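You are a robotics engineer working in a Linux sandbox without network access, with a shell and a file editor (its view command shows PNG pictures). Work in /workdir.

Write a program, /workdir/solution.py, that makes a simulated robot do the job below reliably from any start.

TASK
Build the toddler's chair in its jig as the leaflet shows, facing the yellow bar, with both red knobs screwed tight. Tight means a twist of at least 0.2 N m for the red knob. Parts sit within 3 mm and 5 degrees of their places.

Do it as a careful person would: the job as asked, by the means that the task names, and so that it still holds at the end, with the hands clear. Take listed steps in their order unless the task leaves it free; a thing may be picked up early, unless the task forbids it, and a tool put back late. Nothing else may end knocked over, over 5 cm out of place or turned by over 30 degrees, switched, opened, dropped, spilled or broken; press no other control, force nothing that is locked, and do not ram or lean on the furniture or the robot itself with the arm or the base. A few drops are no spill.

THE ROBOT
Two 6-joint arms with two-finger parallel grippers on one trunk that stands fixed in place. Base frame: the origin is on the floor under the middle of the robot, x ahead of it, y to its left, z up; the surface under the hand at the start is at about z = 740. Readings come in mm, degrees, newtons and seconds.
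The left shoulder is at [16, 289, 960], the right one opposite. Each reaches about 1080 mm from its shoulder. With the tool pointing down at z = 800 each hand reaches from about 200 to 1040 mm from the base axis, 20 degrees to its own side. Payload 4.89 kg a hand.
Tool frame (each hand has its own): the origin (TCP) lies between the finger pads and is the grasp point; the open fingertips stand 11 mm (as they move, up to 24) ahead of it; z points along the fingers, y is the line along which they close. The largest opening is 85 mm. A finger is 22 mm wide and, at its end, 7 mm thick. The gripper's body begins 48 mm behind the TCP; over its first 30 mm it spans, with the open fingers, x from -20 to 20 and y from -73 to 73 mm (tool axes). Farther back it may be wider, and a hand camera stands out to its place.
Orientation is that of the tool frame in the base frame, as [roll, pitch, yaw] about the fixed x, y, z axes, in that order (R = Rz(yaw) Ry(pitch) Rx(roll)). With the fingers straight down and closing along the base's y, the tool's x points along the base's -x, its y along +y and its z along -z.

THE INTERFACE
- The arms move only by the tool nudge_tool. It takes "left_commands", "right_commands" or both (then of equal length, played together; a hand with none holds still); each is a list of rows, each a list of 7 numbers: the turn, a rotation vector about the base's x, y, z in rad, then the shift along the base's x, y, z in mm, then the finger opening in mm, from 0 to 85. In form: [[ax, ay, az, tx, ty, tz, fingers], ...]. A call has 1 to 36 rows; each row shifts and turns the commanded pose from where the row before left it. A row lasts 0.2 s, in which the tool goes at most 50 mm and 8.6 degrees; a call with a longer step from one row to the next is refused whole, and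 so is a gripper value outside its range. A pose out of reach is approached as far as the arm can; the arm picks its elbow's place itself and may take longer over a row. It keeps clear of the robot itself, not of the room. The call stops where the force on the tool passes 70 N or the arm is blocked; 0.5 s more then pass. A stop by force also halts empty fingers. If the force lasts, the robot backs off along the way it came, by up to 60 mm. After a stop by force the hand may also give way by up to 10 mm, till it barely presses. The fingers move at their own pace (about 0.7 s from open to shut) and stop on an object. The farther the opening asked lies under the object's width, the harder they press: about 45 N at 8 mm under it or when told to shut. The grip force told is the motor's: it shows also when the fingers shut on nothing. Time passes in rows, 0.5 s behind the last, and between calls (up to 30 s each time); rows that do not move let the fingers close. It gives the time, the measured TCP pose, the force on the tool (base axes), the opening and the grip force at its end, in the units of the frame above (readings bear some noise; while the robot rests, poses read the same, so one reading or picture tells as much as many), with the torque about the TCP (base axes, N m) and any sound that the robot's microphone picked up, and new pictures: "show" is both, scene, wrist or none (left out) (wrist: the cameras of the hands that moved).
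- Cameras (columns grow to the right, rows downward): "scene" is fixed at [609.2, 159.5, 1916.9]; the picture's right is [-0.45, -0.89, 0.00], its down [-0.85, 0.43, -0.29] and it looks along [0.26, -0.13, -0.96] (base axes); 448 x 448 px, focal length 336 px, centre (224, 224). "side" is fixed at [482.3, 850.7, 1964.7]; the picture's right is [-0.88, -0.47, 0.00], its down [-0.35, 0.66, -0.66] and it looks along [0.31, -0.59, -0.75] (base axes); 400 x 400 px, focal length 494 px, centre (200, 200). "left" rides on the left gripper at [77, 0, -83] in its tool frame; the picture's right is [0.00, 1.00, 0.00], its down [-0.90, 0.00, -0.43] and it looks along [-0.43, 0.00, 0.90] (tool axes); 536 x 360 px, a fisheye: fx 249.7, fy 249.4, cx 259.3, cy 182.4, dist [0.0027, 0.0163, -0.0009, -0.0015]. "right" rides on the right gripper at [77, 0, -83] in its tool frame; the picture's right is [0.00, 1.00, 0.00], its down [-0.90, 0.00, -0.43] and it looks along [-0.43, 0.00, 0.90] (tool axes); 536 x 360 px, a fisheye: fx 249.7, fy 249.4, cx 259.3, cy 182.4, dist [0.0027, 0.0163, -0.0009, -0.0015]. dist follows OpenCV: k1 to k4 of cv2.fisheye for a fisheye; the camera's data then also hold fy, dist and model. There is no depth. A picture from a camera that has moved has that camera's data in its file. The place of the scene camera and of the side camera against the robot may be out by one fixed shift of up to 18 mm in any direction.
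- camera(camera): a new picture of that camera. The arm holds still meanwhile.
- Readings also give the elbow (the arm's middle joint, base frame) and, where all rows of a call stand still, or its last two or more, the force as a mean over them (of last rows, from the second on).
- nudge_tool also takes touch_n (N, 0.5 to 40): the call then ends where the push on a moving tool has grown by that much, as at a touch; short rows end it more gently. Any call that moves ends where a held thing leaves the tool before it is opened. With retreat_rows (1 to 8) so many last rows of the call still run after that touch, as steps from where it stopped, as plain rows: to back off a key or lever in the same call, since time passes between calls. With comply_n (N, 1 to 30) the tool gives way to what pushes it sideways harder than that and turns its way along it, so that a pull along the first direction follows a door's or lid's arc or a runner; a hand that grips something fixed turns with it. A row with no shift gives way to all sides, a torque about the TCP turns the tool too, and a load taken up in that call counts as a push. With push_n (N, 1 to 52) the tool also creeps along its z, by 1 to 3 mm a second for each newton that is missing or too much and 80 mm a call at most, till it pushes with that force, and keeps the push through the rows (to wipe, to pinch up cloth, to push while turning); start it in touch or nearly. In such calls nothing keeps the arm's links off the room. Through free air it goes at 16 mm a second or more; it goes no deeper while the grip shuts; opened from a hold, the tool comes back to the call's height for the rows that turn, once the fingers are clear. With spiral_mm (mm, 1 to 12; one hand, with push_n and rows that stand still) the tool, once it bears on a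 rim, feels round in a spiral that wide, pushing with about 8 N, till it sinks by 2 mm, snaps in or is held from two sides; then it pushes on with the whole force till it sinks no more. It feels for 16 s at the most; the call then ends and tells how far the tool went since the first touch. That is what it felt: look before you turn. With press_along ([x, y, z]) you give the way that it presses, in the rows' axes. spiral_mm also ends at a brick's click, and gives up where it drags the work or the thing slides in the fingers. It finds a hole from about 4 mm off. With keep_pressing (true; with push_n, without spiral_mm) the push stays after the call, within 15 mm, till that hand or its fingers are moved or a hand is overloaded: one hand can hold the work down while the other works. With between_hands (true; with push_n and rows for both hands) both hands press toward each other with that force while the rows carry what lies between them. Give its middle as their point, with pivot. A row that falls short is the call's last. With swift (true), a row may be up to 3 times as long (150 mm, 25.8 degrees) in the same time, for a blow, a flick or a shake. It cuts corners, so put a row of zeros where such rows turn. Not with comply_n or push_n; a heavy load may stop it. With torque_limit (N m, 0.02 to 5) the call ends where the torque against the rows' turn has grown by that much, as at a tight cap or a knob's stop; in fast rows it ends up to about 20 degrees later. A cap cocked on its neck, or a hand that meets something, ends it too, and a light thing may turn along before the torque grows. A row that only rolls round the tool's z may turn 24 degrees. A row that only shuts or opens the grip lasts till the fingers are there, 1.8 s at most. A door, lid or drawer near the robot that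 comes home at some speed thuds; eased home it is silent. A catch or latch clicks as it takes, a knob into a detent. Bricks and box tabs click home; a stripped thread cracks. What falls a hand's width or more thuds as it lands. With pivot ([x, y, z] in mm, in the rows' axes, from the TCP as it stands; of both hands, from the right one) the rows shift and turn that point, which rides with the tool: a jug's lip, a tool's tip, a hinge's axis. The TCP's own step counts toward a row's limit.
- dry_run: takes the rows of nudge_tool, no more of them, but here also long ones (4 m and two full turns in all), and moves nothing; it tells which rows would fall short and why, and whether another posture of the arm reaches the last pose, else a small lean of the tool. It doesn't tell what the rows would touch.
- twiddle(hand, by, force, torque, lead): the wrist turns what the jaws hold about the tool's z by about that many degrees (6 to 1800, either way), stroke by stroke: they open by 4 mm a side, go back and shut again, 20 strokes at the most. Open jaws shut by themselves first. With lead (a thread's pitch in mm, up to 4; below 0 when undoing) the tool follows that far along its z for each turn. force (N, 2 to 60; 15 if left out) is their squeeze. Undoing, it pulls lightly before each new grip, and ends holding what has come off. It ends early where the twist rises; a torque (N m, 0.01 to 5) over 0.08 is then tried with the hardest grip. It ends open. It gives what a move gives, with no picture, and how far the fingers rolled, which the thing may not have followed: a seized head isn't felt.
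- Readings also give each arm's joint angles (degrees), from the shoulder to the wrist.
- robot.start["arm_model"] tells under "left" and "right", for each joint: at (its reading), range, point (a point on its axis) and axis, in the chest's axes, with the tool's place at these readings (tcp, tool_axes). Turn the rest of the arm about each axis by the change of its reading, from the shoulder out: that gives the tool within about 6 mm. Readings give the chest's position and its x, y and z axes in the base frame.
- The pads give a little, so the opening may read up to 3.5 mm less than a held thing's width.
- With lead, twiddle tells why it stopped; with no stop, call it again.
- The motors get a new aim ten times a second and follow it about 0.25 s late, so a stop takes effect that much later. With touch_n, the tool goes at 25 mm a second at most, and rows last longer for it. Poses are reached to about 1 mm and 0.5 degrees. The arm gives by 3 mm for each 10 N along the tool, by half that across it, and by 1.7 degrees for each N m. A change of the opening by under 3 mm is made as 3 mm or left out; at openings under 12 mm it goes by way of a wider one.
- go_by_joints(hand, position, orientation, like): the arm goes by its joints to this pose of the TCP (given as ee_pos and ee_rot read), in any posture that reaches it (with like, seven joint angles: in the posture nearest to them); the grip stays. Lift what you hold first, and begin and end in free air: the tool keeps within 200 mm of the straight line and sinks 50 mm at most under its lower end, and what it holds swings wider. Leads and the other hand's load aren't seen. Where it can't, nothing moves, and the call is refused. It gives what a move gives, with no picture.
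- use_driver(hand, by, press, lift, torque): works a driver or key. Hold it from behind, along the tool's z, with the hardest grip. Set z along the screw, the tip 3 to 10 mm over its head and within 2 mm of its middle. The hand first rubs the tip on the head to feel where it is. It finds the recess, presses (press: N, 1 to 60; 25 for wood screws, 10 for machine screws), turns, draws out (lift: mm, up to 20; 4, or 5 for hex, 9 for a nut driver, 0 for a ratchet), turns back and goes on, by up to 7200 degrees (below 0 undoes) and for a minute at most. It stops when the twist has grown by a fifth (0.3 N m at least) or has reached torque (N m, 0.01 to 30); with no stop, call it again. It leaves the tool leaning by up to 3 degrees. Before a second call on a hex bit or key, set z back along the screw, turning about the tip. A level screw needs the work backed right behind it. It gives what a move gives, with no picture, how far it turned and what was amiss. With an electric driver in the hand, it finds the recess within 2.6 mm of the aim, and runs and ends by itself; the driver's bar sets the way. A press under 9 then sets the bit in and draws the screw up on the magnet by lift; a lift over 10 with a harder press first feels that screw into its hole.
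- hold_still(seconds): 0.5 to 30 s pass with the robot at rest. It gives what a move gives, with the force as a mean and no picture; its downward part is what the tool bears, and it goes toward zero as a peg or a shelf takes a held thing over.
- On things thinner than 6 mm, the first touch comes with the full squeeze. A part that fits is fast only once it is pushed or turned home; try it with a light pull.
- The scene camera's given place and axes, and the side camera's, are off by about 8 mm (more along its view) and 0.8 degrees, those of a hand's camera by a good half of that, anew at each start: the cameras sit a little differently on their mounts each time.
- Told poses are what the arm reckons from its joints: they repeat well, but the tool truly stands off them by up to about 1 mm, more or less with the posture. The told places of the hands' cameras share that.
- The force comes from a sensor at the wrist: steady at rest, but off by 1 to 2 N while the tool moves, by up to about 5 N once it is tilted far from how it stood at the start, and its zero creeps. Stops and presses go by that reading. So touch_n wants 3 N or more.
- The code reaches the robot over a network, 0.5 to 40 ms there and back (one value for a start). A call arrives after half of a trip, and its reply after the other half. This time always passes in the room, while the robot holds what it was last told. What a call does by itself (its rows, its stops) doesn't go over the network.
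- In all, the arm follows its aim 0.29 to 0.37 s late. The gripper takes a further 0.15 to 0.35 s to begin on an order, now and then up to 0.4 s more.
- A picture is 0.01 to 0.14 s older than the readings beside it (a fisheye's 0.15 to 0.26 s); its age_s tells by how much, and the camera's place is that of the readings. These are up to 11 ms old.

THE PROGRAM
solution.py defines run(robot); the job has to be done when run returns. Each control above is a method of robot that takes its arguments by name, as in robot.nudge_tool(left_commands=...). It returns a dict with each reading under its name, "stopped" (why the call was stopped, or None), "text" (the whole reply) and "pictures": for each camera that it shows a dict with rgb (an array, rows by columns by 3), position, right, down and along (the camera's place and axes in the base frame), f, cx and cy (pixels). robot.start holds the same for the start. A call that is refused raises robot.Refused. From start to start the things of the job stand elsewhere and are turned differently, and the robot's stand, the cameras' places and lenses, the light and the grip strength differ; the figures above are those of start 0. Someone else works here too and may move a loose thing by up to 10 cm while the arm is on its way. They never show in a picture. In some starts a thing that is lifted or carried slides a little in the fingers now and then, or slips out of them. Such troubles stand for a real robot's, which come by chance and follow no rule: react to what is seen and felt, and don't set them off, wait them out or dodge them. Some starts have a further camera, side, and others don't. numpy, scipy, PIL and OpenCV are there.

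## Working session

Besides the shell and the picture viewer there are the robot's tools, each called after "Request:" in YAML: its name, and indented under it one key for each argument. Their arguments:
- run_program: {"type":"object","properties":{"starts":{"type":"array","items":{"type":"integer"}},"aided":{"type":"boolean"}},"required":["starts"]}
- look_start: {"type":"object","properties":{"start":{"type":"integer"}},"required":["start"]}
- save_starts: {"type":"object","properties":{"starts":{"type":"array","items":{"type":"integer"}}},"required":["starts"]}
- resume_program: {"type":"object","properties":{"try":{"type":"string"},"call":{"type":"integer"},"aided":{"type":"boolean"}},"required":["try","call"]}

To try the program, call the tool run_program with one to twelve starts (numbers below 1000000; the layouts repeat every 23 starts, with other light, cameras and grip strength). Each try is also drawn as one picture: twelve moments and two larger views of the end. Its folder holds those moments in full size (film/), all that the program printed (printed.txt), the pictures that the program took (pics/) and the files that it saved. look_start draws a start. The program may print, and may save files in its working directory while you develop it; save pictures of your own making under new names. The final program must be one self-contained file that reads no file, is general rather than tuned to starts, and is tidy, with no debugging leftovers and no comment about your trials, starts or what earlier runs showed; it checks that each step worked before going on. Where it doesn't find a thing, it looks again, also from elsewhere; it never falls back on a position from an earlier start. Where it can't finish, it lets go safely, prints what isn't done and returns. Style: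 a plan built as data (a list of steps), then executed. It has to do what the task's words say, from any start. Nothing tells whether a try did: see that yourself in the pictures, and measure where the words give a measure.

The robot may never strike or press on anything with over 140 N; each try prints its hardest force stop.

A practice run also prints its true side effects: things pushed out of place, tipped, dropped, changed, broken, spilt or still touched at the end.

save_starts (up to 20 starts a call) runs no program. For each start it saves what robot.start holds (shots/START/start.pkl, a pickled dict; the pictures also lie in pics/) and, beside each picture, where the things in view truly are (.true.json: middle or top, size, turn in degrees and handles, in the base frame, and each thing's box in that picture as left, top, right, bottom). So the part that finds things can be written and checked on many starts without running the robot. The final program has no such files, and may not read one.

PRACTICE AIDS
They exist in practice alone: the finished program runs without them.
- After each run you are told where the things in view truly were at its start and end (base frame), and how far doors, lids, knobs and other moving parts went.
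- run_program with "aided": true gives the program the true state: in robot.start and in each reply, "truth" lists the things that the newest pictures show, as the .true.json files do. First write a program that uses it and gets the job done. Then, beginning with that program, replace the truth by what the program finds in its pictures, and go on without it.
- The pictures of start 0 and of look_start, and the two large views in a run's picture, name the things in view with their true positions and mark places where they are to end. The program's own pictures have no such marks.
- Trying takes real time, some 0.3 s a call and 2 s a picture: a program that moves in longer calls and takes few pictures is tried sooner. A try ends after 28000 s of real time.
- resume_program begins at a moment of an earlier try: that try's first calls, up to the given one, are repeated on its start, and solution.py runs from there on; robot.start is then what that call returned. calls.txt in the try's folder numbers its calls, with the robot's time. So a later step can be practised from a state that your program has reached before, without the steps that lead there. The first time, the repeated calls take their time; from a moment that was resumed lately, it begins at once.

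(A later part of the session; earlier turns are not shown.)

```bash
cd /workdir && cat src/a_geom.py src/b_parts.py
```

```text
import collections
import contextlib
import copy
import functools
import itertools
import math

import cv2
import numpy as np
from scipy.ndimage import map_coordinates
from scipy.sparse.csgraph import dijkstra
from scipy.spatial.transform import Rotation

# ---------------------------------------------------------------------------
# Poses (4 x 4 matrices, millimetres and degrees)
# ---------------------------------------------------------------------------

HANDS = ("left", "right")
UP = np.array([0.0, 0.0, 1.0])


def frame(position=(0, 0, 0), axes=None):
    pose = np.eye(4)
    pose[:3, 3] = position
    if axes is not None:
        pose[:3, :3] = axes
    return pose


def shift(x=0.0, y=0.0, z=0.0):
    return frame((x, y, z))


def turn(axis, degrees):
    i, j = {"x": (1, 2), "y": (2, 0), "z": (0, 1)}[axis]
    c, s = math.cos(math.radians(degrees)), math.sin(math.radians(degrees))
    pose = np.eye(4)
    pose[i, i], pose[i, j], pose[j, i], pose[j, j] = c, -s, s, c
    return pose


def inverse(pose):
    return frame(-pose[:3, :3].T @ pose[:3, 3], pose[:3, :3].T)


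def apply(pose, points):
    return np.asarray(points, float) @ pose[:3, :3].T + pose[:3, 3]


def twist(steps):
    """The poses of steps, each a shift (mm) and a rotation vector (rad)."""
    poses = np.tile(np.eye(4), steps.shape[:-1] + (1, 1))
    poses[..., :3, :3], poses[..., :3, 3] = Rotation.from_rotvec(steps[..., 3:]).as_matrix(), steps[..., :3]
    return poses


def rotation_between(start, end):
    return Rotation.from_matrix(end[:3, :3] @ start[:3, :3].T).as_rotvec()


def gap_between(a, b):
    """Distance and angle between two poses."""
    return np.linalg.norm(a[:3, 3] - b[:3, 3]), math.degrees(np.linalg.norm(rotation_between(a, b)))


def between(start, end, shares):
    """Poses at these shares of the straight way from start to end."""
    shares = np.reshape(shares, (-1, 1))
    poses = np.tile(start, (len(shares), 1, 1))
    poses[:, :3, :3] = Rotation.from_rotvec(shares * rotation_between(start, end)).as_matrix() @ start[:3, :3]
    poses[:, :3, 3] += shares * (end[:3, 3] - start[:3, 3])
    return poses


def line(start, end, step=8.0, swing=3.0):
    """Poses on the straight way from start to end, at most step mm and swing degrees apart."""
    distance, angle = gap_between(start, end)
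    return between(start, end, np.linspace(0, 1, 1 + max(1, math.ceil(max(distance / step, angle / swing)))))


def about(point, rotation):
    """The motion that makes a rotation about a point."""
    return frame(point) @ rotation @ frame(-np.asarray(point, float))


def heading(pose):
    return math.degrees(math.atan2(pose[1, 0], pose[0, 0]))


def lean(pose):
    return math.degrees(math.acos(min(1.0, max(-1.0, pose[2, 2]))))


def other(hand):
    return HANDS[1 - HANDS.index(hand)]


def without(things, *gone):
    return [thing for thing in things if thing not in gone]


def unit(vectors):
    return vectors / (np.linalg.norm(vectors, axis=-1, keepdims=True) + 1e-12)


def dot(a, b):
    return np.einsum("...k,...k->...", a, b)


def tool_pose(position, azimuth=0.0, tilt=0.0, roll=0.0):
    """Fingers leaning by tilt from straight down towards azimuth; at roll 0 the camera trails."""
    return frame(position) @ turn("z", azimuth) @ turn("y", 180 - tilt) @ turn("z", roll)


# ---------------------------------------------------------------------------
# Shapes, made of boxes and cylinders
# ---------------------------------------------------------------------------

WOOD, TABLE, GREY, WHITE, YELLOW, RED, METAL, ROBOT, HOLE, UNKNOWN = range(10)


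class Solid:
    def __init__(self, pose, half, material, is_round=False, edges=True):
        self.pose, self.half, self.material = pose, np.array(half, float), material
        self.is_round, self.edges = is_round, edges

    def skin(self):
        """Points that cover the surface."""
        xs, ys, zs = (np.linspace(-h, h, 2 + int(h / 3.6)) for h in self.half)
        if self.is_round:
            a = np.linspace(0, 2 * math.pi, 6 + int(self.half[0] * 0.8), endpoint=False)
            ring = self.half[0] * np.c_[np.cos(a), np.sin(a)]
            cap = [(x, y) for x in xs for y in ys if math.hypot(x, y) < self.half[0]]
        else:
            ring = [(x, y) for x in xs for y in ys if x in xs[[0, -1]] or y in ys[[0, -1]]]
            cap = list(itertools.product(xs[1:-1], ys[1:-1]))
        return apply(self.pose, [(*p, z) for p in ring for z in zs] + [(*p, z) for p in cap for z in zs[[0, -1]]])

    def edge_samples(self, eye, spacing):
        """Points and tangents on the edges, and on the outline of a round side as seen from eye."""
        points, tangents = [], []
        if self.is_round:
            radius, height = self.half[0], self.half[2]
            a = np.linspace(0, 2 * math.pi, max(12, int(9 * radius / spacing)), endpoint=False)
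            for z in (-height, height) if self.edges != "sides" else ():
                points.append(np.c_[radius * np.cos(a), radius * np.sin(a), np.full(len(a), z)])
                tangents.append(np.c_[-np.sin(a), np.cos(a), np.zeros(len(a))])
            x, y, _ = apply(inverse(self.pose), eye)
            for side in (-1, 1) if self.material != HOLE else ():
                a = math.atan2(y, x) + side * math.acos(min(1.0, radius / (math.hypot(x, y) + 1e-9)))
                z = stations(height, spacing)
                points.append(np.c_[np.tile([radius * math.cos(a), radius * math.sin(a)], (len(z), 1)), z])
                tangents.append(np.tile(UP, (len(z), 1)))
        else:
            for axis, signs in itertools.product(range(3), itertools.product((-1, 1), repeat=2)):
                places = stations(self.half[axis], spacing)
                points.append(np.tile(self.half * np.insert(signs, axis, 0), (len(places), 1)))
                points[-1][:, axis] = places
                tangents.append(np.tile(np.eye(3)[axis], (len(places), 1)))
        return apply(self.pose, np.vstack(points)), np.vstack(tangents) @ self.pose[:3, :3].T


def stations(half, spacing):
    """Sample places along an edge, kept off its corners."""
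    count = max(1, round((2 * half - 2) / spacing))
    return ((np.arange(count) + 0.5) / count * 2 - 1) * max(half - 1, 0)


def box(x, y, z, material=WOOD, edges=True):
    """A box from its ranges; a single number is a width about zero."""
    ranges = np.array([(-r / 2, r / 2) if np.isscalar(r) else sorted(r) for r in (x, y, z)], float)
    return Solid(frame(ranges.mean(1)), (ranges[:, 1] - ranges[:, 0]) / 2, material, False, edges)


def rod(diameter, z, at=(0, 0), material=WOOD, edges=True):
    half = (diameter / 2, diameter / 2, abs(z[1] - z[0]) / 2)
    return Solid(shift(at[0], at[1], (z[0] + z[1]) / 2), half, material, True, edges)


class Body:
    """Surface points gathered in bunches, with a ball round each bunch and one round all."""

    def __init__(self, points):
        label = np.unique(np.floor(points / 24), axis=0, return_inverse=True)[1].ravel()
        sizes = np.bincount(label)
        self.points = np.array([np.resize(points[label == k], (sizes.max(), 3)) for k in range(len(sizes))])
        self.centres = (self.points.min(1) + self.points.max(1)) / 2
        self.radii = np.linalg.norm(self.points - self.centres[:, None], axis=2).max(1)
        self.middle = (points.min(0) + points.max(0)) / 2
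        self.radius = np.linalg.norm(points - self.middle, axis=1).max()


class Shape:
    def __init__(self, solids, holes=()):
        self.solids, self.holes = list(solids), list(holes)

    def skin(self):
        return np.vstack([solid.skin() for solid in self.solids])

    def body(self):
        return Body(self.skin)

    def axis(self):
        """The direction in which it is longest."""
        return np.eye(3)[np.ptp(self.skin, axis=0).argmax()]

    def core(self):
        """Some points spread evenly through the inside."""
        points = np.random.default_rng(0).uniform(self.skin.min(0), self.skin.max(0), (2000, 3))
        return points[Solids([(Thing(None, None, self), np.eye(4))]).distances(points).min(0) < 0][:300]

    def edge_samples(self, eye, spacing):
        samples = [solid.edge_samples(eye, spacing) for solid in self.solids + self.holes if solid.edges]
        return tuple(np.vstack(column) for column in zip(*samples))


class Thing:
    """A shape with a pose: in the base frame, or in the tool frame of the hand that holds it."""

    def __init__(self, kind, pose, shape=None, hand=None):
        self.kind, self.pose, self.shape, self.hand = kind, pose, shape or SHAPES[kind], hand


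class Solids:
    """The solids of several (thing, pose) pairs as arrays, for rays and distances."""

    def __init__(self, posed, holes=False):
        rows = [(index, pose @ s.pose, s) for index, (thing, pose) in enumerate(posed)
                for s in (thing.shape.holes if holes else thing.shape.solids)]
        poses = np.array([r[1] for r in rows]).reshape(-1, 4, 4)
        self.owner = np.array([r[0] for r in rows], int)
        self.axes, self.centre = poses[:, :3, :3], poses[:, :3, 3]
        self.half = np.array([r[2].half for r in rows]).reshape(-1, 3)
        self.is_round = np.array([r[2].is_round for r in rows], bool)
        self.material = np.array([r[2].material for r in rows], int)

    def distances(self, points, which=slice(None)):
        """Signed distances, as chosen solids by points; each solid may have points of its own."""
        local = np.abs((points - self.centre[which][:, None]) @ self.axes[which])
        is_round = self.is_round[which]
        local[is_round, :, 0] = np.hypot(local[is_round, :, 0], local[is_round, :, 1])
        local[is_round, :, 1] = -1e3
        over = local - self.half[which][:, None]
        outside = np.maximum(over, 0)
        return np.sqrt(np.einsum("spk,spk->sp", outside, outside)) + np.minimum(over.max(2), 0)

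    def clearances(self, body, poses, limit):
        """How far the body stays from all solids at each pose, up to limit."""
        result = np.full(len(poses), float(limit))
        axes, places = poses[:, :3, :3].transpose(0, 2, 1), poses[:, None, :3, 3]
        solid, pose = np.nonzero(self.distances((body.middle @ axes) + places[:, 0]) < body.radius + limit)
        pair, bunch = np.nonzero(self.distances(body.centres @ axes[pose] + places[pose], solid) < body.radii + limit)
        solid, pose = solid[pair], pose[pair]
        np.minimum.at(result, pose, self.distances(body.points[bunch] @ axes[pose] + places[pose], solid).min(1))
        return result

    def cast(self, eye, rays):
        """For each ray: distance of the first hit, its solid (-1 for none) and how far the face looks up."""
        best, index, facing = np.full(len(rays), np.inf), np.full(len(rays), -1), np.zeros(len(rays))
        towards = self.centre - eye
        ahead = rays @ towards.T
        size = np.einsum("sk,sk->s", self.half, self.half)
        near = np.einsum("sk,sk->s", towards, towards) - np.maximum(ahead, 0) ** 2 < size
        for s in np.flatnonzero(near.any(0)):
            which = np.flatnonzero(near[:, s])
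            origin, d = -towards[s] @ self.axes[s], rays[which] @ self.axes[s]
            d[np.abs(d) < 1e-9] = 1e-9
            t0, t1 = (-self.half[s] - origin) / d, (self.half[s] - origin) / d
            enter, leave = np.minimum(t0, t1), np.maximum(t0, t1)
            if self.is_round[s]:
                a, b = d[:, 0] ** 2 + d[:, 1] ** 2, d[:, :2] @ origin[:2]
                disc = b * b - a * (origin[:2] @ origin[:2] - self.half[s, 0] ** 2)
                root = np.sqrt(np.maximum(disc, 0))
                enter[:, :2] = np.where(disc > 0, (-b - root) / a, np.inf)[:, None]
                leave[:, :2] = ((-b + root) / a)[:, None]
            face, t = enter.argmax(1), enter.max(1)
            hit = (t < leave.min(1)) & (t > 0) & (t < best[which])
            up = -np.sign(d[np.arange(len(d)), face]) * self.axes[s][2, face]
            if self.is_round[s]:
                side = (origin[:2] + np.where(hit, t, 0)[:, None] * d[:, :2]) @ self.axes[s][2, :2] / self.half[s, 0]
                up = np.where(face < 2, side, up)
            which = which[hit]
            best[which], index[which], facing[which] = t[hit], s, up[hit]
        return best, index, facing


# ---------------------------------------------------------------------------
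# The kit. Each part has z up and its origin in the middle of its underside.
# The jig's x points from the yellow bar to the chair's back.
# ---------------------------------------------------------------------------

TABLE_Z = 740.0
LEG_SPOTS = [(70, 85), (70, -85), (-70, 85), (-70, -85)]
BACK_X, POST_Y, SPINDLE_Y = 101.0, (96.0, -96.0), (48.0, 0.0, -48.0)
SEAT_X = 10.0
RACK_SOCKETS = ([("leg", shift(-36, y, 8)) for y in (130, 64, -2, -68)]
                + [("post", shift(36, y, 7)) for y in (130, 64)]
                + [("spindle", shift(36, y, 7)) for y in (-7, -69, -131)])


def bore(diameter, z, at=(0, 0)):
    return rod(diameter, z, at, HOLE)


SHAPES = {
    "leaflet": Shape([Solid(turn("y", 30) @ shift(1.5, 0, 153), (1.5, 215, 153), WHITE),
                      Solid(turn("y", 30) @ shift(1.3, 0, 153), (1.5, 200, 138), UNKNOWN, edges=False),
                      box((2, 150), 426, (0, 1), WHITE, False)]),
    "jig": Shape([box(200, 236, (0, 26), GREY), box((-116, -100), 120, (0, 28), YELLOW)],
                 [bore(29, (6, 26), at) for at in LEG_SPOTS]),
    "rack": Shape([box((-60, 59), (-160, 156), (0, 22), WHITE), box((-118, -60), (-160, -108), (0, 22), WHITE)]),
    "stand": Shape([box(174, (44, 58), (0, 22), WHITE), box(174, (-58, -44), (0, 22), WHITE),
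                    box(60, 88, (0, 3), METAL, False)]),
    "leg": Shape([rod(28, (0, 50)), rod(22, (50, 133.5)), rod(15, (133.5, 149.5))]),
    "side": Shape([box(180, 36, (0, 8)), box((12.5, 90), 36, (8, 16)), box((-90, -12.5), 36, (8, 16))],
                  [bore(23, (0, 16), (x, 0)) for x in (-70, 70)]),
    "cross": Shape([box(226, 24, (8, 16)), box(133, 24, (0, 8)), box((103.5, 113), 24, (0, 8)),
                    box((-113, -103.5), 24, (0, 8))]),
    "seat": Shape([box(220, 232, (0, 16))],
                  [bore(15.5, (0, 16), (x - SEAT_X, y)) for x, y in LEG_SPOTS]
                  + [bore(10.4, (0, 16), (BACK_X - SEAT_X, y)) for y in SPINDLE_Y]
                  + [Solid(shift(BACK_X - SEAT_X, y, 8), (7.4, 7.4, 8), HOLE) for y in POST_Y]),
    "post": Shape([box(11, 11, (0, 2.5), edges=False), box(14, 14, (2.5, 15)), box(22, 22, (15, 165)),
                   rod(13, (165, 197)), rod(5.5, (197, 211), material=METAL)]),
    "spindle": Shape([rod(6, (0, 180), edges=False), rod(10, (2.5, 177.5)), rod(15.4, (15, 165)),
                      rod(17, (40, 140), edges="sides"), rod(17.8, (65, 115), edges="sides")]),
    "rail": Shape([box(232, 24, (0, 34))],
                  [bore(14, (0, 34), (x, 0)) for x in POST_Y] + [bore(11, (0, 15), (x, 0)) for x in SPINDLE_Y]),
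    "knob": Shape([rod(19, (0, 3), material=RED), rod(27, (3, 18), material=RED),
                   rod(21, (18, 21.5), material=RED), rod(15, (21.5, 25), material=RED)]),
}
KIT = {"seat": 1, "leg": 4, "post": 2, "spindle": 3, "side": 2, "cross": 1, "rail": 1, "knob": 2}
PEGS, BARS = ("leg", "post", "spindle"), ("side", "cross", "rail")
SYMMETRY = {"leg": 24, "side": 2, "cross": 2, "seat": 1, "spindle": 24, "post": 4, "rail": 2, "knob": 24}

# The attitudes in which each part can rest, the usual one first.
TIPS = {kind: [turn("x", angle) for angle in angles] for kind, angles in {
    "leg": (0, 92), "post": (0, 90), "spindle": (0, 90), "side": (0, 180, 90), "cross": (0, 180, 90),
    "rail": (0, 90, 180), "seat": (0, 180), "knob": (0, 180, 90)}.items()}


def materials_of(kind):
    material = SHAPES[kind].solids[0].material
    return (WHITE, WOOD) if material == WHITE else (material,)


def misplacement(kind, pose, goal):
    """Distance and angle by which a part is off a goal, whichever of its like turns it has."""
    middle = frame(SHAPES[kind].body.middle)
    angles = [gap_between(pose, goal @ turn("z", 360 * k / SYMMETRY[kind]))[1] for k in range(SYMMETRY[kind])]
    tilt = lean(inverse(goal) @ pose)
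    return gap_between(pose @ middle, goal @ middle)[0], tilt if SYMMETRY[kind] > 4 else min(angles)


def pad_tip(opening):
    """How far the fingertips stand ahead of the TCP."""
    return math.sqrt(57.15 ** 2 - (opening / 2 - 5.3) ** 2) - 32.6


def link(start, end, width, side):
    """A gripper link between two (y, z) points of the tool frame."""
    (y0, z0), (y1, z1) = start, end
    slope = math.degrees(math.atan2(z1 - z0, side * (y1 - y0)))
    pose = shift(0, side * (y0 + y1) / 2, (z0 + z1) / 2) @ turn("x", slope)
    return Solid(pose, (width / 2, math.hypot(y1 - y0, z1 - z0) / 2 + 4, 6.5), ROBOT)


@functools.lru_cache(maxsize=None)
def gripper_shape(opening):
    """The gripper with its camera, in the tool frame."""
    y, tip = opening / 2, pad_tip(opening)
    heel, openings = tip - 37.5, (0, 25, 40, 85)
    knuckle = np.interp(opening, openings, (56, 61, 62.5, 63)), -np.interp(opening, openings, (67, 74, 78, 90))
    solids = [box(36, 44, (-70, -48), ROBOT), box(40, 86, (-105, -64), ROBOT), rod(76, (-200, -104), material=ROBOT),
              box((-57, -30), 34, (-125, -83), ROBOT),
              Solid(shift(82, 0, -100) @ turn("y", -25), (14, 17, 13), ROBOT),
              Solid(shift(53, 0, -118) @ turn("y", -25), (18, 12, 5), ROBOT)]
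    for side in (-1, 1):
        solids += [box(22, (side * y, side * (y + 7)), (heel, tip), ROBOT),
                   box(20, (side * (y + 7), side * (y + 13)), (heel, tip - 6), ROBOT),
                   link((y + 7, heel - 4), (y + 27, heel - 12), 29, side),
                   link((y + 27, heel - 12), knuckle, 29, side), link((y + 7, heel - 7), (13, -85), 40, side)]
    return Shape(solids)
```

```bash
cd /workdir && cat src/c_vision.py
```

```text
# ---------------------------------------------------------------------------
# Vision: the edges of the shapes are fitted to the colour edges of pictures
# ---------------------------------------------------------------------------

# Ranges of log red/green, log blue/green and log green, counted from the colour of the table.
LOOKS = {WOOD: ((0.72, 1.3), (-0.95, -0.03), (-1.0, 9)), TABLE: ((-9, 0.28), (-0.2, 0.08), (-2.3, 0.7)),
         GREY: ((0.33, 0.7), (0.07, 0.3), (-1.4, 0.4)), WHITE: ((0.55, 0.95), (-0.05, 0.25), (0.0, 9)),
         YELLOW: ((0.6, 1.3), (-9, -0.95), (-0.7, 9)), RED: ((1.45, 9), (-0.6, 0.3), (-3, 1))}
LOOK_SLACK = (0.1, 0.06, 0.4)


class Offset:
    """A small unknown pose: of a tool against its told pose, or of a camera against its told place."""

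    def __init__(self):
        self.pose = np.eye(4)


class Camera(Offset):
    table_colour = None


class View:
    """One picture of a hand's camera, with the told tool poses, their offsets and the robot's shape at that moment."""

    def __init__(self, picture, hand, camera, tools, offsets, robot):
        self.picture, self.hand, self.camera = picture, hand, camera
        self.tools, self.offsets, self.robot = tools, offsets, robot
        axes = np.array([picture["right"], picture["down"], picture["along"]], float).T
        self.mount = inverse(tools[hand]) @ frame(picture["position"], Rotation.from_matrix(axes).as_matrix())
        self.light = cv2.GaussianBlur((np.asarray(picture["rgb"], np.float32) / 255) ** 2.2, (0, 0), 0.6)
        red, green, blue = np.log(self.light + 0.004).transpose(2, 0, 1)
        self.colour = np.dstack([red - green, blue - green, green])

    def likeness(self):
        """How much each pixel looks like each material."""
        colour = self.colour - self.camera.table_colour
        burnt = self.light[..., 1] > 0.97
        colour[burnt, 1] = np.minimum(colour[burnt, 1], -0.04)
        likeness = np.ones(colour.shape[:2] + (UNKNOWN + 1,), np.float32)
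        for material, ranges in LOOKS.items():
            low, high = np.array(ranges, np.float32).T
            beyond = np.maximum(np.maximum(low - colour, colour - high), 0) / np.float32(LOOK_SLACK)
            likeness[..., material] = np.exp(-dot(beyond, beyond))
        return likeness

    def imagined(self, tools, offsets, robot):
        """The same camera with the arms elsewhere, to foresee what it would show."""
        view = copy.copy(self)
        view.tools, view.offsets, view.robot = tools, offsets, robot
        return view

    def tool(self, hand):
        return np.eye(4) if hand is None else self.tools[hand] @ self.offsets[hand].pose

    def eye(self):
        return self.tool(self.hand) @ self.mount @ self.camera.pose

    def pose_of(self, thing):
        return self.tool(thing.hand) @ thing.pose

    def bend(self, angle):
        return angle * np.polyval([*self.picture["dist"][::-1], 1.0], np.minimum(angle, 1.5) ** 2)

    def project(self, points):
        p, local = self.picture, apply(inverse(self.eye()), points)
        radius = np.hypot(local[..., 0], local[..., 1]) + 1e-9
        scale = self.bend(np.arctan2(radius, local[..., 2])) / radius
        return local[..., :2] * scale[..., None] * (p["f"], p["fy"]) + (p["cx"], p["cy"])

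    def rays(self, pixels):
        p, angles = self.picture, np.linspace(0, 1.5, 150)
        flat = (pixels - (p["cx"], p["cy"])) / (p["f"], p["fy"])
        angle = np.interp(np.linalg.norm(flat, axis=-1), self.bend(angles), angles)[..., None]
        return np.concatenate([np.sin(angle) * unit(flat), np.cos(angle)], -1) @ self.eye()[:3, :3].T

    def covers(self, pixels, margin=4):
        (height, width), x, y = self.light.shape[:2], pixels[..., 0], pixels[..., 1]
        in_circle = np.hypot(x - self.picture["cx"], y - self.picture["cy"]) < 1.04 * self.picture["f"] - margin
        return in_circle & (x >= margin) & (y >= margin) & (x < width - 1 - margin) & (y < height - 1 - margin)

    def looks_like(self, pixels, material):
        height, width = self.light.shape[:2]
        x, y = np.clip(pixels[..., 0] + 0.5, 0, width - 1), np.clip(pixels[..., 1] + 0.5, 0, height - 1)
        return self.likeness[y.astype(int), x.astype(int), material]


def sample(image, pixels):
    """The image at a two-dimensional array of pixels."""
    return cv2.remap(image, np.asarray(pixels, np.float32), None, cv2.INTER_LINEAR, borderMode=cv2.BORDER_REPLICATE)


class Expected:
    """What a view should show, given the things that are known."""

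    def __init__(self, view, things):
        self.things = list(things) + view.robot
        posed = [(thing, view.pose_of(thing)) for thing in self.things]
        self.solids, self.holes = Solids(posed), Solids(posed, holes=True)
        self.eye = view.eye()[:3, 3]

    def along(self, rays):
        """Distance, index of the thing, material and shade that each ray meets."""
        distance, index, facing = self.solids.cast(self.eye, rays)
        owner = np.where(index < 0, -1, self.solids.owner[index])
        material = np.where(index < 0, UNKNOWN, self.solids.material[index])
        points = self.eye + rays * (np.minimum(distance, 1e5)[:, None] + 0.05)
        for thing in np.intersect1d(owner, self.holes.owner):
            which = np.flatnonzero(owner == thing)
            material[which[self.holes.distances(points[which], self.holes.owner == thing).min(0) < 0]] = HOLE
        return distance, owner, material, np.select([material == HOLE, material == RED], [-2.0, 0.0], facing)


class Evidence:
    """Where the views show some materials that the known things do not account for, and where they show none."""

    def __init__(self, views, things, materials, step=3):
        self.step, self.maps = step, []
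        plain = without(LOOKS, *materials)
        for view in views:
            height, width = view.light.shape[:2]
            pixels = np.stack(np.meshgrid(np.arange(0, width, step), np.arange(0, height, step)), -1)
            rays = view.rays(pixels).reshape(-1, 3)
            depth, _, known, _ = (a.reshape(pixels.shape[:2]) for a in Expected(view, things).along(rays))
            depth = np.float32(np.where(np.isin(known, plain) & view.covers(pixels), depth, 0))
            looks = np.max([view.looks_like(pixels, material) for material in materials], 0)
            self.maps.append((view, rays, cv2.erode(depth, np.ones((3, 3))), looks * (1 - view.looks_like(pixels, known))))

    def at(self, points):
        """For a two-dimensional array of points: the weight of the views that speak for each, and of all that see it."""
        ayes, votes = np.zeros((2, *points.shape[:2]), np.float32)
        for view, _, depth, looks in self.maps:
            pixels, away = view.project(points) / self.step, np.linalg.norm(points - view.eye()[:3, 3], axis=2)
            weight = (sample(depth, pixels) > 0.96 * away) * np.minimum(400 / away, 2) ** 2
            ayes += weight * sample(looks, pixels)
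            votes += weight
        return ayes, votes

    def gain(self, thing):
        """By how many pixels the views are better explained with the thing, and how many it covers."""
        covered = []
        for view, rays, depth, looks in self.maps:
            distance = Solids([(thing, view.pose_of(thing))]).cast(view.eye()[:3, 3], rays)[0]
            covered += list(looks.ravel()[distance < depth.ravel()])
        return (2 * sum(covered) - len(covered)) * self.step ** 2, len(covered) * self.step ** 2


class Edges:
    """Samples of those edges of a thing that a view should show clearly, and where the picture has them."""

    def __init__(self, view, thing, expected):
        self.view, self.thing = view, thing
        pose, eye, focal = view.pose_of(thing), expected.eye, view.picture["f"]
        spacing = 4 * max(np.linalg.norm(apply(pose, thing.shape.body.middle) - eye), 110) / focal
        local, tangents = thing.shape.edge_samples(apply(inverse(pose), eye), min(spacing, 8.0))
        keep = view.covers(view.project(apply(pose, local)))
        local, tangents = local[keep], tangents[keep] @ pose[:3, :3].T
        points = apply(pose, local)
        distance, rays = np.linalg.norm(points - eye, axis=1), unit(points - eye)
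        across = unit(np.cross(rays, tangents))
        probes = unit(rays + np.array([-1.2, 1.2, -3.2, 3.2])[:, None, None] / focal * across).reshape(-1, 3)
        far, owner, material, shade = (a.reshape(4, -1) for a in expected.along(probes))
        own, slack = owner[:2] == expected.things.index(thing), 5 + 5 * distance / focal
        on_hole = (material[:2] == HOLE).any(0)
        by_shade = (material[0] == material[1]) | on_hole
        keep = (far[:2] > distance - slack).all(0) & (own & (far[:2] < distance + slack)).any(0)
        keep &= ((material[:2] == material[2:]) & (np.abs(shade[:2] - shade[2:]) < 0.5)).all(0)
        keep &= (material != ROBOT).all(0) & (own.all(0) | ~on_hole)
        keep &= ~by_shade | (np.abs(shade[1] - shade[0]) > 0.5)
        self.local, self.materials, self.on_hole = local[keep], material[:2, keep], on_hole[keep]
        self.brighter = np.where(by_shade, np.sign(shade[1] - shade[0]), 0)[keep]
        self.at_end = np.abs(tangents[keep] @ pose[:3, :3] @ thing.shape.axis) < 0.5
        self.is_crease = (own.all(0) & (material[0] == material[1]))[keep]
        self.found = view.project(points[keep])
        self.weight = np.where(by_shade | (material[:2] == UNKNOWN).any(0), 0.06, 0.3)[keep]
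        way = unit(view.project(points[keep] + 0.1 * tangents[keep]) - self.found)
        self.normal = np.c_[-way[:, 1], way[:, 0]]
        self.normal *= np.sign(dot(view.project(points[keep] + 0.1 * across[keep]) - self.found, self.normal))[:, None]

    def points(self):
        return apply(self.view.pose_of(self.thing), self.local)

    def merit(self, pixels):
        """How much the picture looks like each sample's edge at these pixels (places by samples)."""
        before, behind = pixels - 2.3 * self.normal, pixels + 2.3 * self.normal
        change = np.sqrt(sample(self.view.light, behind)) - np.sqrt(sample(self.view.light, before))
        contrast = np.where(self.brighter == 0, np.linalg.norm(change, axis=-1), 0.58 * self.brighter * change.sum(-1))
        merit = np.sqrt(np.clip(contrast / 0.25, 0, 1))
        for side, material in zip((-self.normal, self.normal), self.materials):
            merit *= 0.12 + 0.88 * np.maximum(*(self.view.looks_like(pixels + k * side, material) for k in (2.3, 3.7)))
        return merit

    def match(self, reach):
        """Find the picture's edge within reach pixels of each sample."""
        pixels = self.view.project(self.points())
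        offsets = np.arange(-reach - 1.5, reach + 1.51, 0.5)
        lines = pixels + offsets[:, None, None] * self.normal
        profile = sum(sample(self.view.light, lines + k * self.normal[:, ::-1] * (1, -1)) for k in (-1, 0, 1))
        rise, offsets = np.linalg.norm(profile[4:] - profile[:-4], axis=2), offsets[3:-3]
        before, here, behind = rise[:-2], rise[1:-1], rise[2:]
        merit = np.where((here >= before) & (here > behind), self.merit(lines[3:-3]), 0)
        best = (merit * np.exp(-0.5 * (offsets[:, None] / reach) ** 2)).argmax(0), np.arange(len(pixels))
        summit = np.clip((before - behind) / np.minimum(before - 2 * here + behind, -1e-6), -1, 1)[best]
        self.found = pixels + (offsets[best[0]] + 0.25 * summit)[:, None] * self.normal
        self.weight = np.clip((merit[best] - 0.2) / 0.5, 0, 1) * np.where(self.is_crease, 0.5, 1.0)

    def misses(self):
        return dot(self.view.project(self.points()) - self.found, self.normal)

    def confirmed(self):
        return (np.abs(self.misses()) < 1.3) & (self.weight > 0.05)

    def movers(self):
        """What moves these samples in the picture: (owner, its pivot in the base frame, sign)."""
        view, thing = self.view, self.thing
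        movers = [(thing, view.tool(thing.hand) @ pivot_of(thing), 1), (view.camera, view.tool(view.hand) @ view.mount, -1),
                  (view.offsets[view.hand], view.tools[view.hand], -1)]
        return movers + ([(view.offsets[thing.hand], view.tools[thing.hand], 1)] if thing.hand else [])


def edges_of(views, chosen, things):
    expected = [Expected(view, things) for view in views]
    edges = [Edges(view, thing, scene) for view, scene in zip(views, expected) for thing in chosen]
    return [e for e in edges if len(e.local)]


def support(edges, thing):
    """The share of a thing's edge samples that the pictures confirm, and their number."""
    confirmed = np.concatenate([e.confirmed() for e in edges if e.thing is thing] + [[]])
    return confirmed.sum() / (len(confirmed) + 3), len(confirmed)


def merit_of(edges, thing, evidence):
    """How well a fitted thing is borne out: by all its edges, by those across its length and by the colour inside."""
    share, (gain, area) = support(edges, thing)[0], evidence.gain(thing)
    ends = np.concatenate([e.confirmed()[e.at_end] for e in edges if e.thing is thing] + [[]])
    return 0.5 * share + 0.2 * ends.sum() / (len(ends) + 8) + 0.3 * gain / (area + 100)


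def pivot_of(owner):
    """A loose thing turns about its middle and the base's axes, all else about the frame that carries it."""
    is_loose = isinstance(owner, Thing) and owner.hand is None
    return frame(apply(owner.pose, owner.shape.body.middle)) if is_loose else np.eye(4)


def spreads(x=0.0, y=0.0, z=0.0, roll=0.0, pitch=0.0, yaw=0.0):
    """How far a pose may be off along and about its pivot's axes; zero holds it fixed."""
    return np.array([x, y, z, *np.radians([roll, pitch, yaw])])


def slopes(points, directions, movers, free):
    """How far the points move along the directions for each spread of the free poses."""
    jacobian = np.zeros((len(points), len(free), 6))
    for owner, pivot, sign in movers:
        if owner in free:
            own = sign * directions @ pivot[:3, :3]
            jacobian[:, list(free).index(owner)] += np.c_[own, np.cross(apply(inverse(pivot), points), own)] * free[owner]
    return jacobian.reshape(len(points), -1)


def equations(edges, free, tolerance):
    """The normal equations for the free poses; misses over tolerance pixels count little."""
    system, pull = np.eye(6 * len(free)), np.zeros(6 * len(free))
    for e in edges:
        points = e.points()
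        nudged = e.view.project(points + 0.02 * np.vstack([np.zeros(3), np.eye(3)])[:, None])
        jacobian = slopes(points, dot(nudged[1:] - nudged[0], e.normal).T / 0.02, e.movers(), free)
        miss = dot(nudged[0] - e.found, e.normal)
        weight = e.weight / (1 + (miss / tolerance) ** 2) ** 2
        system += jacobian.T @ (weight[:, None] * jacobian)
        pull -= jacobian.T @ (weight * miss)
    return system, pull


def fit(views, chosen, free, things, reaches=(7, 4, 2.5)):
    """Move the poses in free (owner: spreads) till the chosen things match the views; returns their edges."""
    spent, edges = np.zeros(6 * len(free)), []
    for reach in reaches:
        edges = edges_of(views, chosen, things)
        for e in edges:
            e.match(reach)
        for scale in (0.6, 0.35, 0.2):
            system, pull = equations(edges, free, max(0.9, scale * reach))
            steps = np.linalg.solve(system, pull - spent)
            spent += steps
            for owner, step in zip(free, steps.reshape(-1, 6)):
                pivot = pivot_of(owner)
                owner.pose = pivot @ twist(step * free[owner]) @ inverse(pivot) @ owner.pose
    return edges


def doubt(edges, part, free):
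    """How far off a fit to these edges would still leave the held part, in mm."""
    view = edges[0].view
    points = np.repeat(apply(view.pose_of(part), part.shape.body.centres), 3, 0)
    movers = [(part, view.tool(part.hand), 1), (view.offsets[part.hand], view.tools[part.hand], 1)]
    jacobian = slopes(points, np.resize(np.diag([1, 1, 0.2]), points.shape), movers, free)
    return math.sqrt(3 * np.mean(dot(jacobian @ np.linalg.inv(equations(edges, free, 1.0)[0]), jacobian)))


def placed(poses, points):
    return points @ poses[:, :3, :3].transpose(0, 2, 1) + poses[:, None, :3, 3]


def stepped(thing, steps):
    """The poses of a thing after steps (shift and rotation vector about its pivot)."""
    pivot = pivot_of(thing)
    return pivot @ twist(steps) @ inverse(pivot) @ thing.pose


def sweep(views, thing, things, evidence, steps):
    """The poses after those steps that suit the edges best and that cover the evidence best."""
    poses = stepped(thing, steps)
    held = views[0].tool(thing.hand) @ poses
    merits = np.zeros(len(steps))
    for e in edges_of(views, [thing], things):
        pixels = e.view.project(placed(held, e.local))
        merits += (e.merit(pixels) * e.view.covers(pixels)).sum(1)
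    ayes, votes = evidence.at(placed(held, thing.shape.core))
    return poses[merits.argmax()], poses[(2 * ayes - votes).sum(1).argmax()]


def relocate(views, thing, things, spread, steps):
    """Fit a thing from its pose, or from a better one that lies some steps or some way along its length off.

    Returns the share of its edges that the views confirm.
    """
    evidence = Evidence(views, without(things, thing), materials_of(thing.kind), 2)

    def attempt(pose, handicap):
        thing.pose = pose
        edges = fit(views, [thing], {thing: spread}, things)
        return merit_of(edges, thing, evidence) - handicap, support(edges, thing)[0], thing.pose

    swept = sweep(views, thing, things, evidence, steps)
    best = max(attempt(thing.pose, 0), *(attempt(pose, 0.02) for pose in swept), key=lambda result: result[0])
    count = 12 if thing.kind in BARS else 2 if thing.kind in PEGS else 0
    along = [attempt(best[2] @ frame(7.5 * k * thing.shape.axis), 0.05) for k in range(-count, count + 1) if k]
    _, share, thing.pose = max([best, *along], key=lambda result: result[0])
    return share


def grid(extent, step):
    """All steps within extent (spreads) at the given spacing."""
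    axes = [np.linspace(-e, e, 1 + 2 * round(e / s)) if e else [0.0] for e, s in zip(extent, step)]
    return np.array(list(itertools.product(*axes)))
```

```bash
cd /workdir && cat src/d_arm.py src/e_search.py src/f_grasp.py src/h_cell.py
```

```text
# ---------------------------------------------------------------------------
# The arms: where their links lie for a pose of the tool
# ---------------------------------------------------------------------------

SHOULDER = {"left": np.array([60.0, 420.0, 960.0]), "right": np.array([60.0, -420.0, 960.0])}
UPPER_ARM, FOREARM, WRIST_OFFSET, WRIST_LINK, TOOL_LENGTH = 425.0, 392.0, 134.0, 100.0, 242.0


class Postures:
    """The arm of one hand at each of several tool poses; spare is positive where the pose is within reach."""

    def __init__(self, hand, poses):
        poses = np.asarray(poses).reshape(-1, 4, 4)
        side, shoulder = (1 if hand == "left" else -1), SHOULDER[hand]
        x, z = poses[:, :3, 0], poses[:, :3, 2]
        wrist = poses[:, :3, 3] - TOOL_LENGTH * z
        out = wrist - shoulder
        radius = np.maximum(np.hypot(out[:, 0], out[:, 1]), WRIST_OFFSET + 1)
        swing = np.arctan2(out[:, 1], out[:, 0]) + side * np.arcsin(WRIST_OFFSET / radius)
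        ahead = np.c_[np.cos(swing), np.sin(swing), np.zeros(len(swing))]
        normal = np.cross(UP, ahead)
        hinge = unit(np.cross(z, normal))
        bend = wrist - WRIST_LINK * hinge
        forearm_end = bend + side * WRIST_OFFSET * normal
        forward, rise = dot(forearm_end - shoulder, ahead), forearm_end[:, 2] - shoulder[2]
        stretch = np.hypot(forward, rise)
        cosine = (stretch ** 2 + UPPER_ARM ** 2 - FOREARM ** 2) / (2 * stretch * UPPER_ARM)
        upper = np.arctan2(forward, rise) - np.arccos(np.clip(cosine, -1, 1))
        elbow = shoulder + UPPER_ARM * (np.sin(upper)[:, None] * ahead + np.cos(upper)[:, None] * UP)
        pitch = np.degrees(np.arctan2(dot(forearm_end - elbow, ahead), (forearm_end - elbow)[:, 2]) % (2 * math.pi)
                           + np.arctan2(hinge[:, 2], dot(hinge, ahead)))
        sideways = np.degrees(np.arcsin(np.clip(dot(z, normal), -1, 1)))
        roll = np.degrees(np.arccos(np.clip(dot(-hinge, x), -1, 1)))
        self.spare = np.min([UPPER_ARM + FOREARM - 4 - stretch, stretch - 280, radius - 260, 3 * (168 - roll),
                             4 * (72 - np.abs(sideways)), 3 * (pitch + 55), 3 * (269 - pitch)], 0)
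        inward = -side * normal
        self.links = [(shoulder + 138 * inward, elbow + 138 * inward, 62), (elbow, elbow + 138 * inward, 62),
                      (elbow, forearm_end, 44), (forearm_end - 45 * inward, bend, 52),
                      (bend - 15 * hinge, wrist, 45), (wrist - 20 * z, wrist + 60 * z, 42)]

    def clearances(self, solids, limit):
        """How far the links from the elbow on stay from the solids at each pose, up to limit."""
        result = np.full(len(self.spare), float(limit))
        for start, end, radius in self.links[1:]:
            length = np.linalg.norm(end[0] - start[0])
            near = (solids.distances((start + end) / 2) < length / 2 + radius + limit).any(1)
            if near.any():
                balls = start + np.linspace(0, 1, 2 + int(length / 25))[:, None, None] * (end - start)
                gaps = solids.distances(balls.reshape(-1, 3), near).min(0).reshape(balls.shape[:2])
                result = np.minimum(result, gaps.min(0) - radius)
        return result

    def shape(self):
        """The links at the first pose."""
        solids = []
        for start, end, radius in self.links:
            z = unit(end[0] - start[0])
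            x = unit(np.cross(z, (0.3, 0.5, 0.8)))
            pose = frame((start[0] + end[0]) / 2, np.c_[x, np.cross(z, x), z])
            solids.append(Solid(pose, (radius, radius, np.linalg.norm(end[0] - start[0]) / 2 + 0.7 * radius), ROBOT, True))
        return Shape(solids)


# ---------------------------------------------------------------------------
# Search: where does a thing lie?
# ---------------------------------------------------------------------------

CELL, VOXEL = 3.0, 7.0
LEVEL = np.stack(np.meshgrid(np.arange(480, 1230, CELL), np.arange(-780, 780, CELL), [0.0]), -1)[:, :, 0]
SPACE = np.moveaxis(np.mgrid[500:1200:VOXEL, -700:700:VOXEL, TABLE_Z + 1:TABLE_Z + 300:VOXEL], 0, -1)
QUARTER_TURNS = np.array([frame(axes=axes) for axes in Rotation.create_group("O").as_matrix()])
ON_LEVEL, ANYHOW = spreads(20, 20, yaw=8), spreads(10, 10, 10, 10, 10, 10)


def table_colour(views):
    """The colour of the least reddish large area on the table's level."""
    spots = LEVEL[60:-60:4, 50:-40:4] + TABLE_Z * UP
    colours = np.vstack([sample(v.colour, v.project(spots))[v.covers(v.project(spots))] for v in views])
    return np.median(colours[colours[:, 0] < np.percentile(colours[:, 0], 5) + 0.5], 0)


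def table_top(views):
    """The table, as far as its colour reaches to the front and to the sides."""
    pixels = [view.project(LEVEL + TABLE_Z * UP) for view in views]
    ayes = sum(view.looks_like(p, TABLE) * view.covers(p) for view, p in zip(views, pixels))
    votes = sum(1.0 * view.covers(p) for view, p in zip(views, pixels))
    area = cv2.morphologyEx(np.uint8(ayes > 0.55 * votes + 0.2), cv2.MORPH_OPEN, np.ones((7, 7)))
    labels, stats = cv2.connectedComponentsWithStats(area)[1:3]
    x, y, _ = LEVEL[np.isin(labels, 1 + np.flatnonzero(stats[1:, cv2.CC_STAT_AREA] > 2500))].T
    front, sides = np.percentile(x, 0.5) - 2, np.percentile(y, (0.3, 99.7))
    top = box((front, front + 700), sides, (TABLE_Z - 40, TABLE_Z), TABLE, False)
    return Thing("table", np.eye(4), Shape([top]))


def resting(kind, tip, floor):
    """The pose of a thing that rests on a floor, tipped by a rotation, with its middle over the origin."""
    shape = SHAPES[kind]
    middle = apply(tip, shape.body.middle)
    return shift(-middle[0], -middle[1], floor - apply(tip, shape.skin)[:, 2].min()) @ tip


def placings(kind, rest, evidence, count):
    """The likeliest poses of a resting thing, from how its cross-section matches the evidence on a level."""
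    shape = SHAPES[kind]
    heights = apply(rest, shape.skin)[:, 2]
    z = heights.min() + (np.ptp(heights) / 2 if np.ptp(heights) < 50 else 2)
    ayes, votes = evidence.at(LEVEL + z * UP)
    looks, seen = ayes / (votes + 0.1), votes / (votes + 0.1)
    steps = math.ceil((shape.body.radius + 28) / CELL)
    reach = CELL * np.arange(-steps, steps + 1)
    spots = np.stack(np.meshgrid(reach, reach, [z]), -1).reshape(-1, 3)
    yaws = np.arange(0, 360 / SYMMETRY.get(kind, 1) if lean(rest) < 1 else 360, 30 if kind == "knob" else 4)
    scores = []
    for yaw in yaws:
        gaps = Solids([(Thing(kind, rest), turn("z", yaw) @ rest)]).distances(spots).min(0).reshape(len(reach), -1)
        inside, ring = gaps < 1, np.abs(gaps - 10 - 0.6 * (z - heights.min())) < 6
        scores.append(cv2.filter2D(looks - 0.3 * seen, -1, inside / inside.sum(), borderType=cv2.BORDER_CONSTANT)
                      - cv2.filter2D(looks, -1, 0.7 * ring / ring.sum(), borderType=cv2.BORDER_CONSTANT))
    scores, poses = np.array(scores), []
    while len(poses) < count and scores.max() > 0.08:
        k, row, column = np.unravel_index(scores.argmax(), scores.shape)
        poses.append(frame(LEVEL[row, column]) @ turn("z", yaws[k]) @ rest)
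        alike = np.minimum(np.abs(yaws - yaws[k]), yaws[-1] - np.abs(yaws - yaws[k])) < 30
        scores[alike, max(row - 12, 0):row + 13, max(column - 12, 0):column + 13] = 0
    return poses


def tumbled(kind, evidence, count=2):
    """The likeliest poses of a thing that may lie anyhow, bred to fill the room that the evidence leaves for it."""
    shape, rng, found = SHAPES[kind], np.random.default_rng(0), []
    ayes, votes = evidence.at(SPACE.reshape(len(SPACE), -1, 3))
    field = ((ayes - 0.6 * votes) / (votes + 0.7)).reshape(SPACE.shape[:3])
    middle = frame(shape.body.middle)
    core = shape.core[:120] - shape.body.middle

    def scores(poses):
        return map_coordinates(field, ((placed(poses, core) - SPACE[0, 0, 0]) / VOXEL).T, order=1, cval=-0.5).mean(0)

    while count and (field > 0.15).any():
        poses = twist(np.c_[rng.choice(SPACE[field > 0.15], 8000), rng.normal(0, 2, (8000, 3))])
        for scale in np.geomspace(1, 0.04, 16):
            poses = poses[np.argsort(-scores(poses))[:150]]
            steps = rng.normal(0, scale * rng.random((1500, 6)) * spreads(40, 40, 40, 40, 40, 40))
            poses = np.vstack([poses, np.repeat(poses, 10, 0) @ twist(steps)])
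        turned = poses[0] @ QUARTER_TURNS
        for pose in turned[scores(turned) > min(0.5 * scores(turned).max(), scores(turned).max() - 0.1)] @ inverse(middle):
            if all(max(misplacement(kind, pose, known)) > 20 for known in found):
                found.append(pose)
        near = np.linalg.norm(SPACE - poses[0, :3, 3], axis=3) < shape.body.radius
        field[near], count = np.minimum(field[near], 0), count - 1
    return found


def find(kind, poses, spread, views, things, evidence, also_free=None):
    """The thing that the views bear out best after fitting it from each of the poses, or None; and how well they do.

    The poses in also_free (owner: spreads) are fitted along with it.
    """
    also_free = also_free or {}
    before = {owner: owner.pose for owner in also_free}
    best = (0.0, None, before)
    for pose in poses:
        thing = Thing(kind, pose)
        edges = fit(views, [thing], {thing: spread, **also_free}, things + [thing], (16, 10, 6, 4, 2.5))
        (share, count), merit = support(edges, thing), merit_of(edges, thing, evidence)
        if merit > best[0] and share > 0.4 and count > 15:
            best = (merit, thing, {owner: owner.pose for owner in also_free})
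        for owner in also_free:
            owner.pose = before[owner]
    for owner in also_free:
        owner.pose = best[2][owner]
    return best[1], best[0]


# ---------------------------------------------------------------------------
# Grasps: tool poses in the frame of a part
# ---------------------------------------------------------------------------

class Grasps:
    """Grasps across one width, each in all turns that the part's symmetry allows.

    rated holds (cost, pose), and the entry where the fingers come in at another pose than they hold the part at.
    A rough grasp turns the part in the fingers as they shut, and is good only for fetching it nearer.
    """

    def __init__(self, kind, width, opening, rated, rough=False):
        self.width, self.opening, self.rough = width, opening, rough
        spins = np.array([turn("z", 360 * k / SYMMETRY[kind]) for k in range(SYMMETRY[kind])])
        self.poses, self.entries = (np.array([spins @ row[column] for row in rated]) for column in (1, -1))
        self.costs = np.array([row[0] for row in rated])


def by_tips(point, width, tilt, roll):
    """The tool, leaning along x, with the lowest corners of its pads at the height of the point."""
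    tips = np.add(point, 11 * abs(math.sin(math.radians(tilt))) * UP)
    return tool_pose(tips, 0, tilt, roll) @ shift(z=-pad_tip(width))


def peg_grasps(kind, width, heights, best_tilt):
    """Deep in the fingers, or so shallow that the tips clear a table on which the peg lies."""
    rated = []
    for (rank, z), tilt, roll in itertools.product(enumerate(heights), (30, 40, 50, 60, 75, 90), (0, 180)):
        cost, pose = 0.3 * rank + abs(tilt - best_tilt) / 30 + roll / 150, tool_pose((0, 0, z), 0, tilt, roll)
        corner = width / 2 - 2.3 - 11 * math.cos(math.radians(tilt))
        rated += [(cost, pose @ shift(z=-6)), (cost + 1.5, shift(corner) @ pose @ shift(z=-pad_tip(width)))]
    return [Grasps(kind, width, round(width) + 14, rated)]


def bar_grasps(kind, places):
    """Across a bar's width or height from either face, and rough ones that lean over a bar too far off."""
    _, width, height = np.ptp(SHAPES[kind].skin, axis=0)
    families = []
    for across, deep, rolls in ((width, height, (0, 180)), (height, width, (90, 270))):
        rated = [(abs(x) / 30 + abs(tilt) / 60 + flip / 900 + (roll > 0),
                  about((0, 0, height / 2), turn("x", roll)) @ by_tips((x, 0, (height - deep) / 2 + 2.5), across, tilt, flip))
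                 for x in places for tilt in (0, 15, 30, 45, 55, 64) for flip in (0, 180) for roll in rolls]
        families.append(Grasps(kind, across, round(across) + 16, rated))
    rated, opening = [], round(width) + 18
    for x, tilt, flip, side, leaning, skew in itertools.product(
            places, (0, 20, 40, 55), (0, 180), (-1, 1), (6, 10, 13, 17, 21, 28, 35), (0, 12)):
        pose = turn("z", side * skew) @ turn("x", side * leaning) @ tool_pose((0, 0, 0), 0, tilt, flip)
        corners = apply(pose, [(u, v * (gap / 2 + thick), pad_tip(gap)) for gap, thick in ((width, 0), (opening, 7))
                               for v in (-1, 1) for u in (-11, 11)])
        pads = corners[:4].reshape(2, 2, 3)
        middle, rise = pads[np.arange(2), pads[..., 2].argmin(1)], 1.8 - corners[:, 2].min()
        if middle[:, 2].max() + rise < height - 3.5 and (tilt or not skew):
            rated.append((2 + abs(x) / 80 + tilt / 100 + leaning / 10 + skew / 12,
                          by_tips((x, 0, middle[:, 2].mean() + rise), width, tilt, flip),
                          shift(x - pads[..., 0].mean(), -middle[:, 1].mean(), rise) @ pose))
    return families + [Grasps(kind, width, opening, rated, rough=True)]


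# The seat is scooped off its stand: the lower finger slides under its front edge and lifts it, then the fingers shut.
SCOOP_LIFT = shift(5, 0, 45) @ about((-113, 0, 0.5), turn("y", -12))


def seat_grasps():
    return [Grasps("seat", 16, 40, [(0, tool_pose((-113, 0, 8), 0, 90, roll), tool_pose((-102, 0, 17.5), 0, 64, roll))
                                    for roll in (90, -90)])]


@functools.lru_cache(maxsize=None)
def grasps_of(kind):
    if kind == "seat":
        return seat_grasps()
    if kind == "knob":
        rated = [(abs(tilt - 53) / 15, by_tips((4 + 11 * math.cos(math.radians(tilt)), 0, 2.2), 27, tilt, 0))
                 for tilt in (45, 53, 60, 66)]
        return [Grasps(kind, 27, 39, rated)]
    if kind in BARS:
        return bar_grasps(kind, {"side": (24, -24, 45, -45, 70, -70), "cross": (0, 30, -30, 55, -55, 102, -102, 111, -111),
                                 "rail": (0, 22, -22, 45, -45, 70, -70, 100, -100)}[kind])
    return peg_grasps(kind, *{"leg": (22, (116, 98), 40), "post": (22, (146, 128), 50), "spindle": (17.6, (112, 135), 50)}[kind])


# ---------------------------------------------------------------------------
# The robot: readings, moves and pictures
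# ---------------------------------------------------------------------------

class Mishap(Exception):
    """Something did not go as planned."""


class Cell:
    def __init__(self, robot):
        self.robot, self.reply = robot, robot.start
        self.aims = {hand: self.tool(hand) for hand in HANDS}
        self.openings = {hand: min(85.0, self.gap(hand)) for hand in HANDS}
        self.cameras, self.last_views = {hand: Camera() for hand in HANDS}, {}

    def tool(self, hand):
        axes = Rotation.from_euler("xyz", self.reply[hand + "_ee_rot"], degrees=True).as_matrix()
        return frame(self.reply[hand + "_ee_pos"], axes)

    def gap(self, hand):
        return max(0.0, self.reply[hand + "_finger_gap"])

    def torque_about(self, hand, point):
        """The torque on the tool about the upright axis through a point."""
        lever = self.tool(hand)[:3, 3] - point
        return self.reply[hand + "_ft_torque"][2] + np.cross(lever, self.reply[hand + "_contact_force"])[2] / 1000

    def play(self, hand, poses, **options):
        """Send the tool through the poses, one a row; returns why it stopped early, if it did."""
        for start in range(0, len(poses), 36):
            chunk = poses[start:start + 36]
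            rows = [[*rotation_between(a, b).tolist(), *(b - a)[:3, 3].tolist(), float(self.openings[hand])]
                    for a, b in zip([self.aims[hand], *chunk], chunk)]
            try:
                self.reply = self.robot.nudge_tool(**{hand + "_commands": rows}, **options)
            except self.robot.Refused as refusal:
                raise Mishap(f"a move was refused: {refusal}") from refusal
            distance, angle = gap_between(self.tool(hand), chunk[-1])
            stopped = self.reply["stopped"] or (distance > 12 or angle > 5) and "the arm fell short"
            self.aims[hand] = self.tool(hand) if stopped else chunk[-1]
            if stopped and "left the tool" in stopped:
                raise Mishap("the part slipped out of the fingers")
            if stopped:
                return stopped
        return None

    def settle(self, hand):
        """Count further moves from where the tool truly stands; it has to be in free air."""
        self.aims[hand] = self.tool(hand)

    def glide(self, hand, goal, pace=1.0):
        """Go straight to the goal through free air, starting and ending gently."""
        distance, angle = gap_between(self.aims[hand], goal)
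        count = 1 + math.ceil(max(distance / 30, angle / 5.3) / pace)
        shares = (1 - np.cos(np.linspace(0, math.pi, count + 1)[1:])) / 2
        stopped = self.play(hand, between(self.aims[hand], goal, [*shares, 1]))
        if stopped:
            raise Mishap(stopped)
        self.settle(hand)

    def feel(self, hand, goal, force, step=1.0):
        """Go slowly towards the goal till a touch of that force; returns the distance left."""
        self.play(hand, line(self.aims[hand], goal, step, 1.0)[1:], touch_n=force)
        return gap_between(self.tool(hand), goal)[0]

    def rest(self, seconds):
        self.reply = self.robot.hold_still(seconds=seconds)

    def grip(self, hand, opening):
        if opening != self.openings[hand]:
            self.openings[hand] = opening
            self.play(hand, [self.aims[hand]])

    def arms(self, tools):
        return [thing for hand in HANDS for thing in arm_at(hand, tools[hand], self.gap(hand))]

    def look(self, *hands):
        """Views of this moment by the cameras of these hands."""
        tools, offsets = {hand: self.tool(hand) for hand in HANDS}, {hand: Offset() for hand in HANDS}
        for hand in hands:
            picture = self.robot.camera(camera=hand)["pictures"][hand]
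            self.last_views[hand] = View(picture, hand, self.cameras[hand], tools, offsets, self.arms(tools))
        return [self.last_views[hand] for hand in hands]
```

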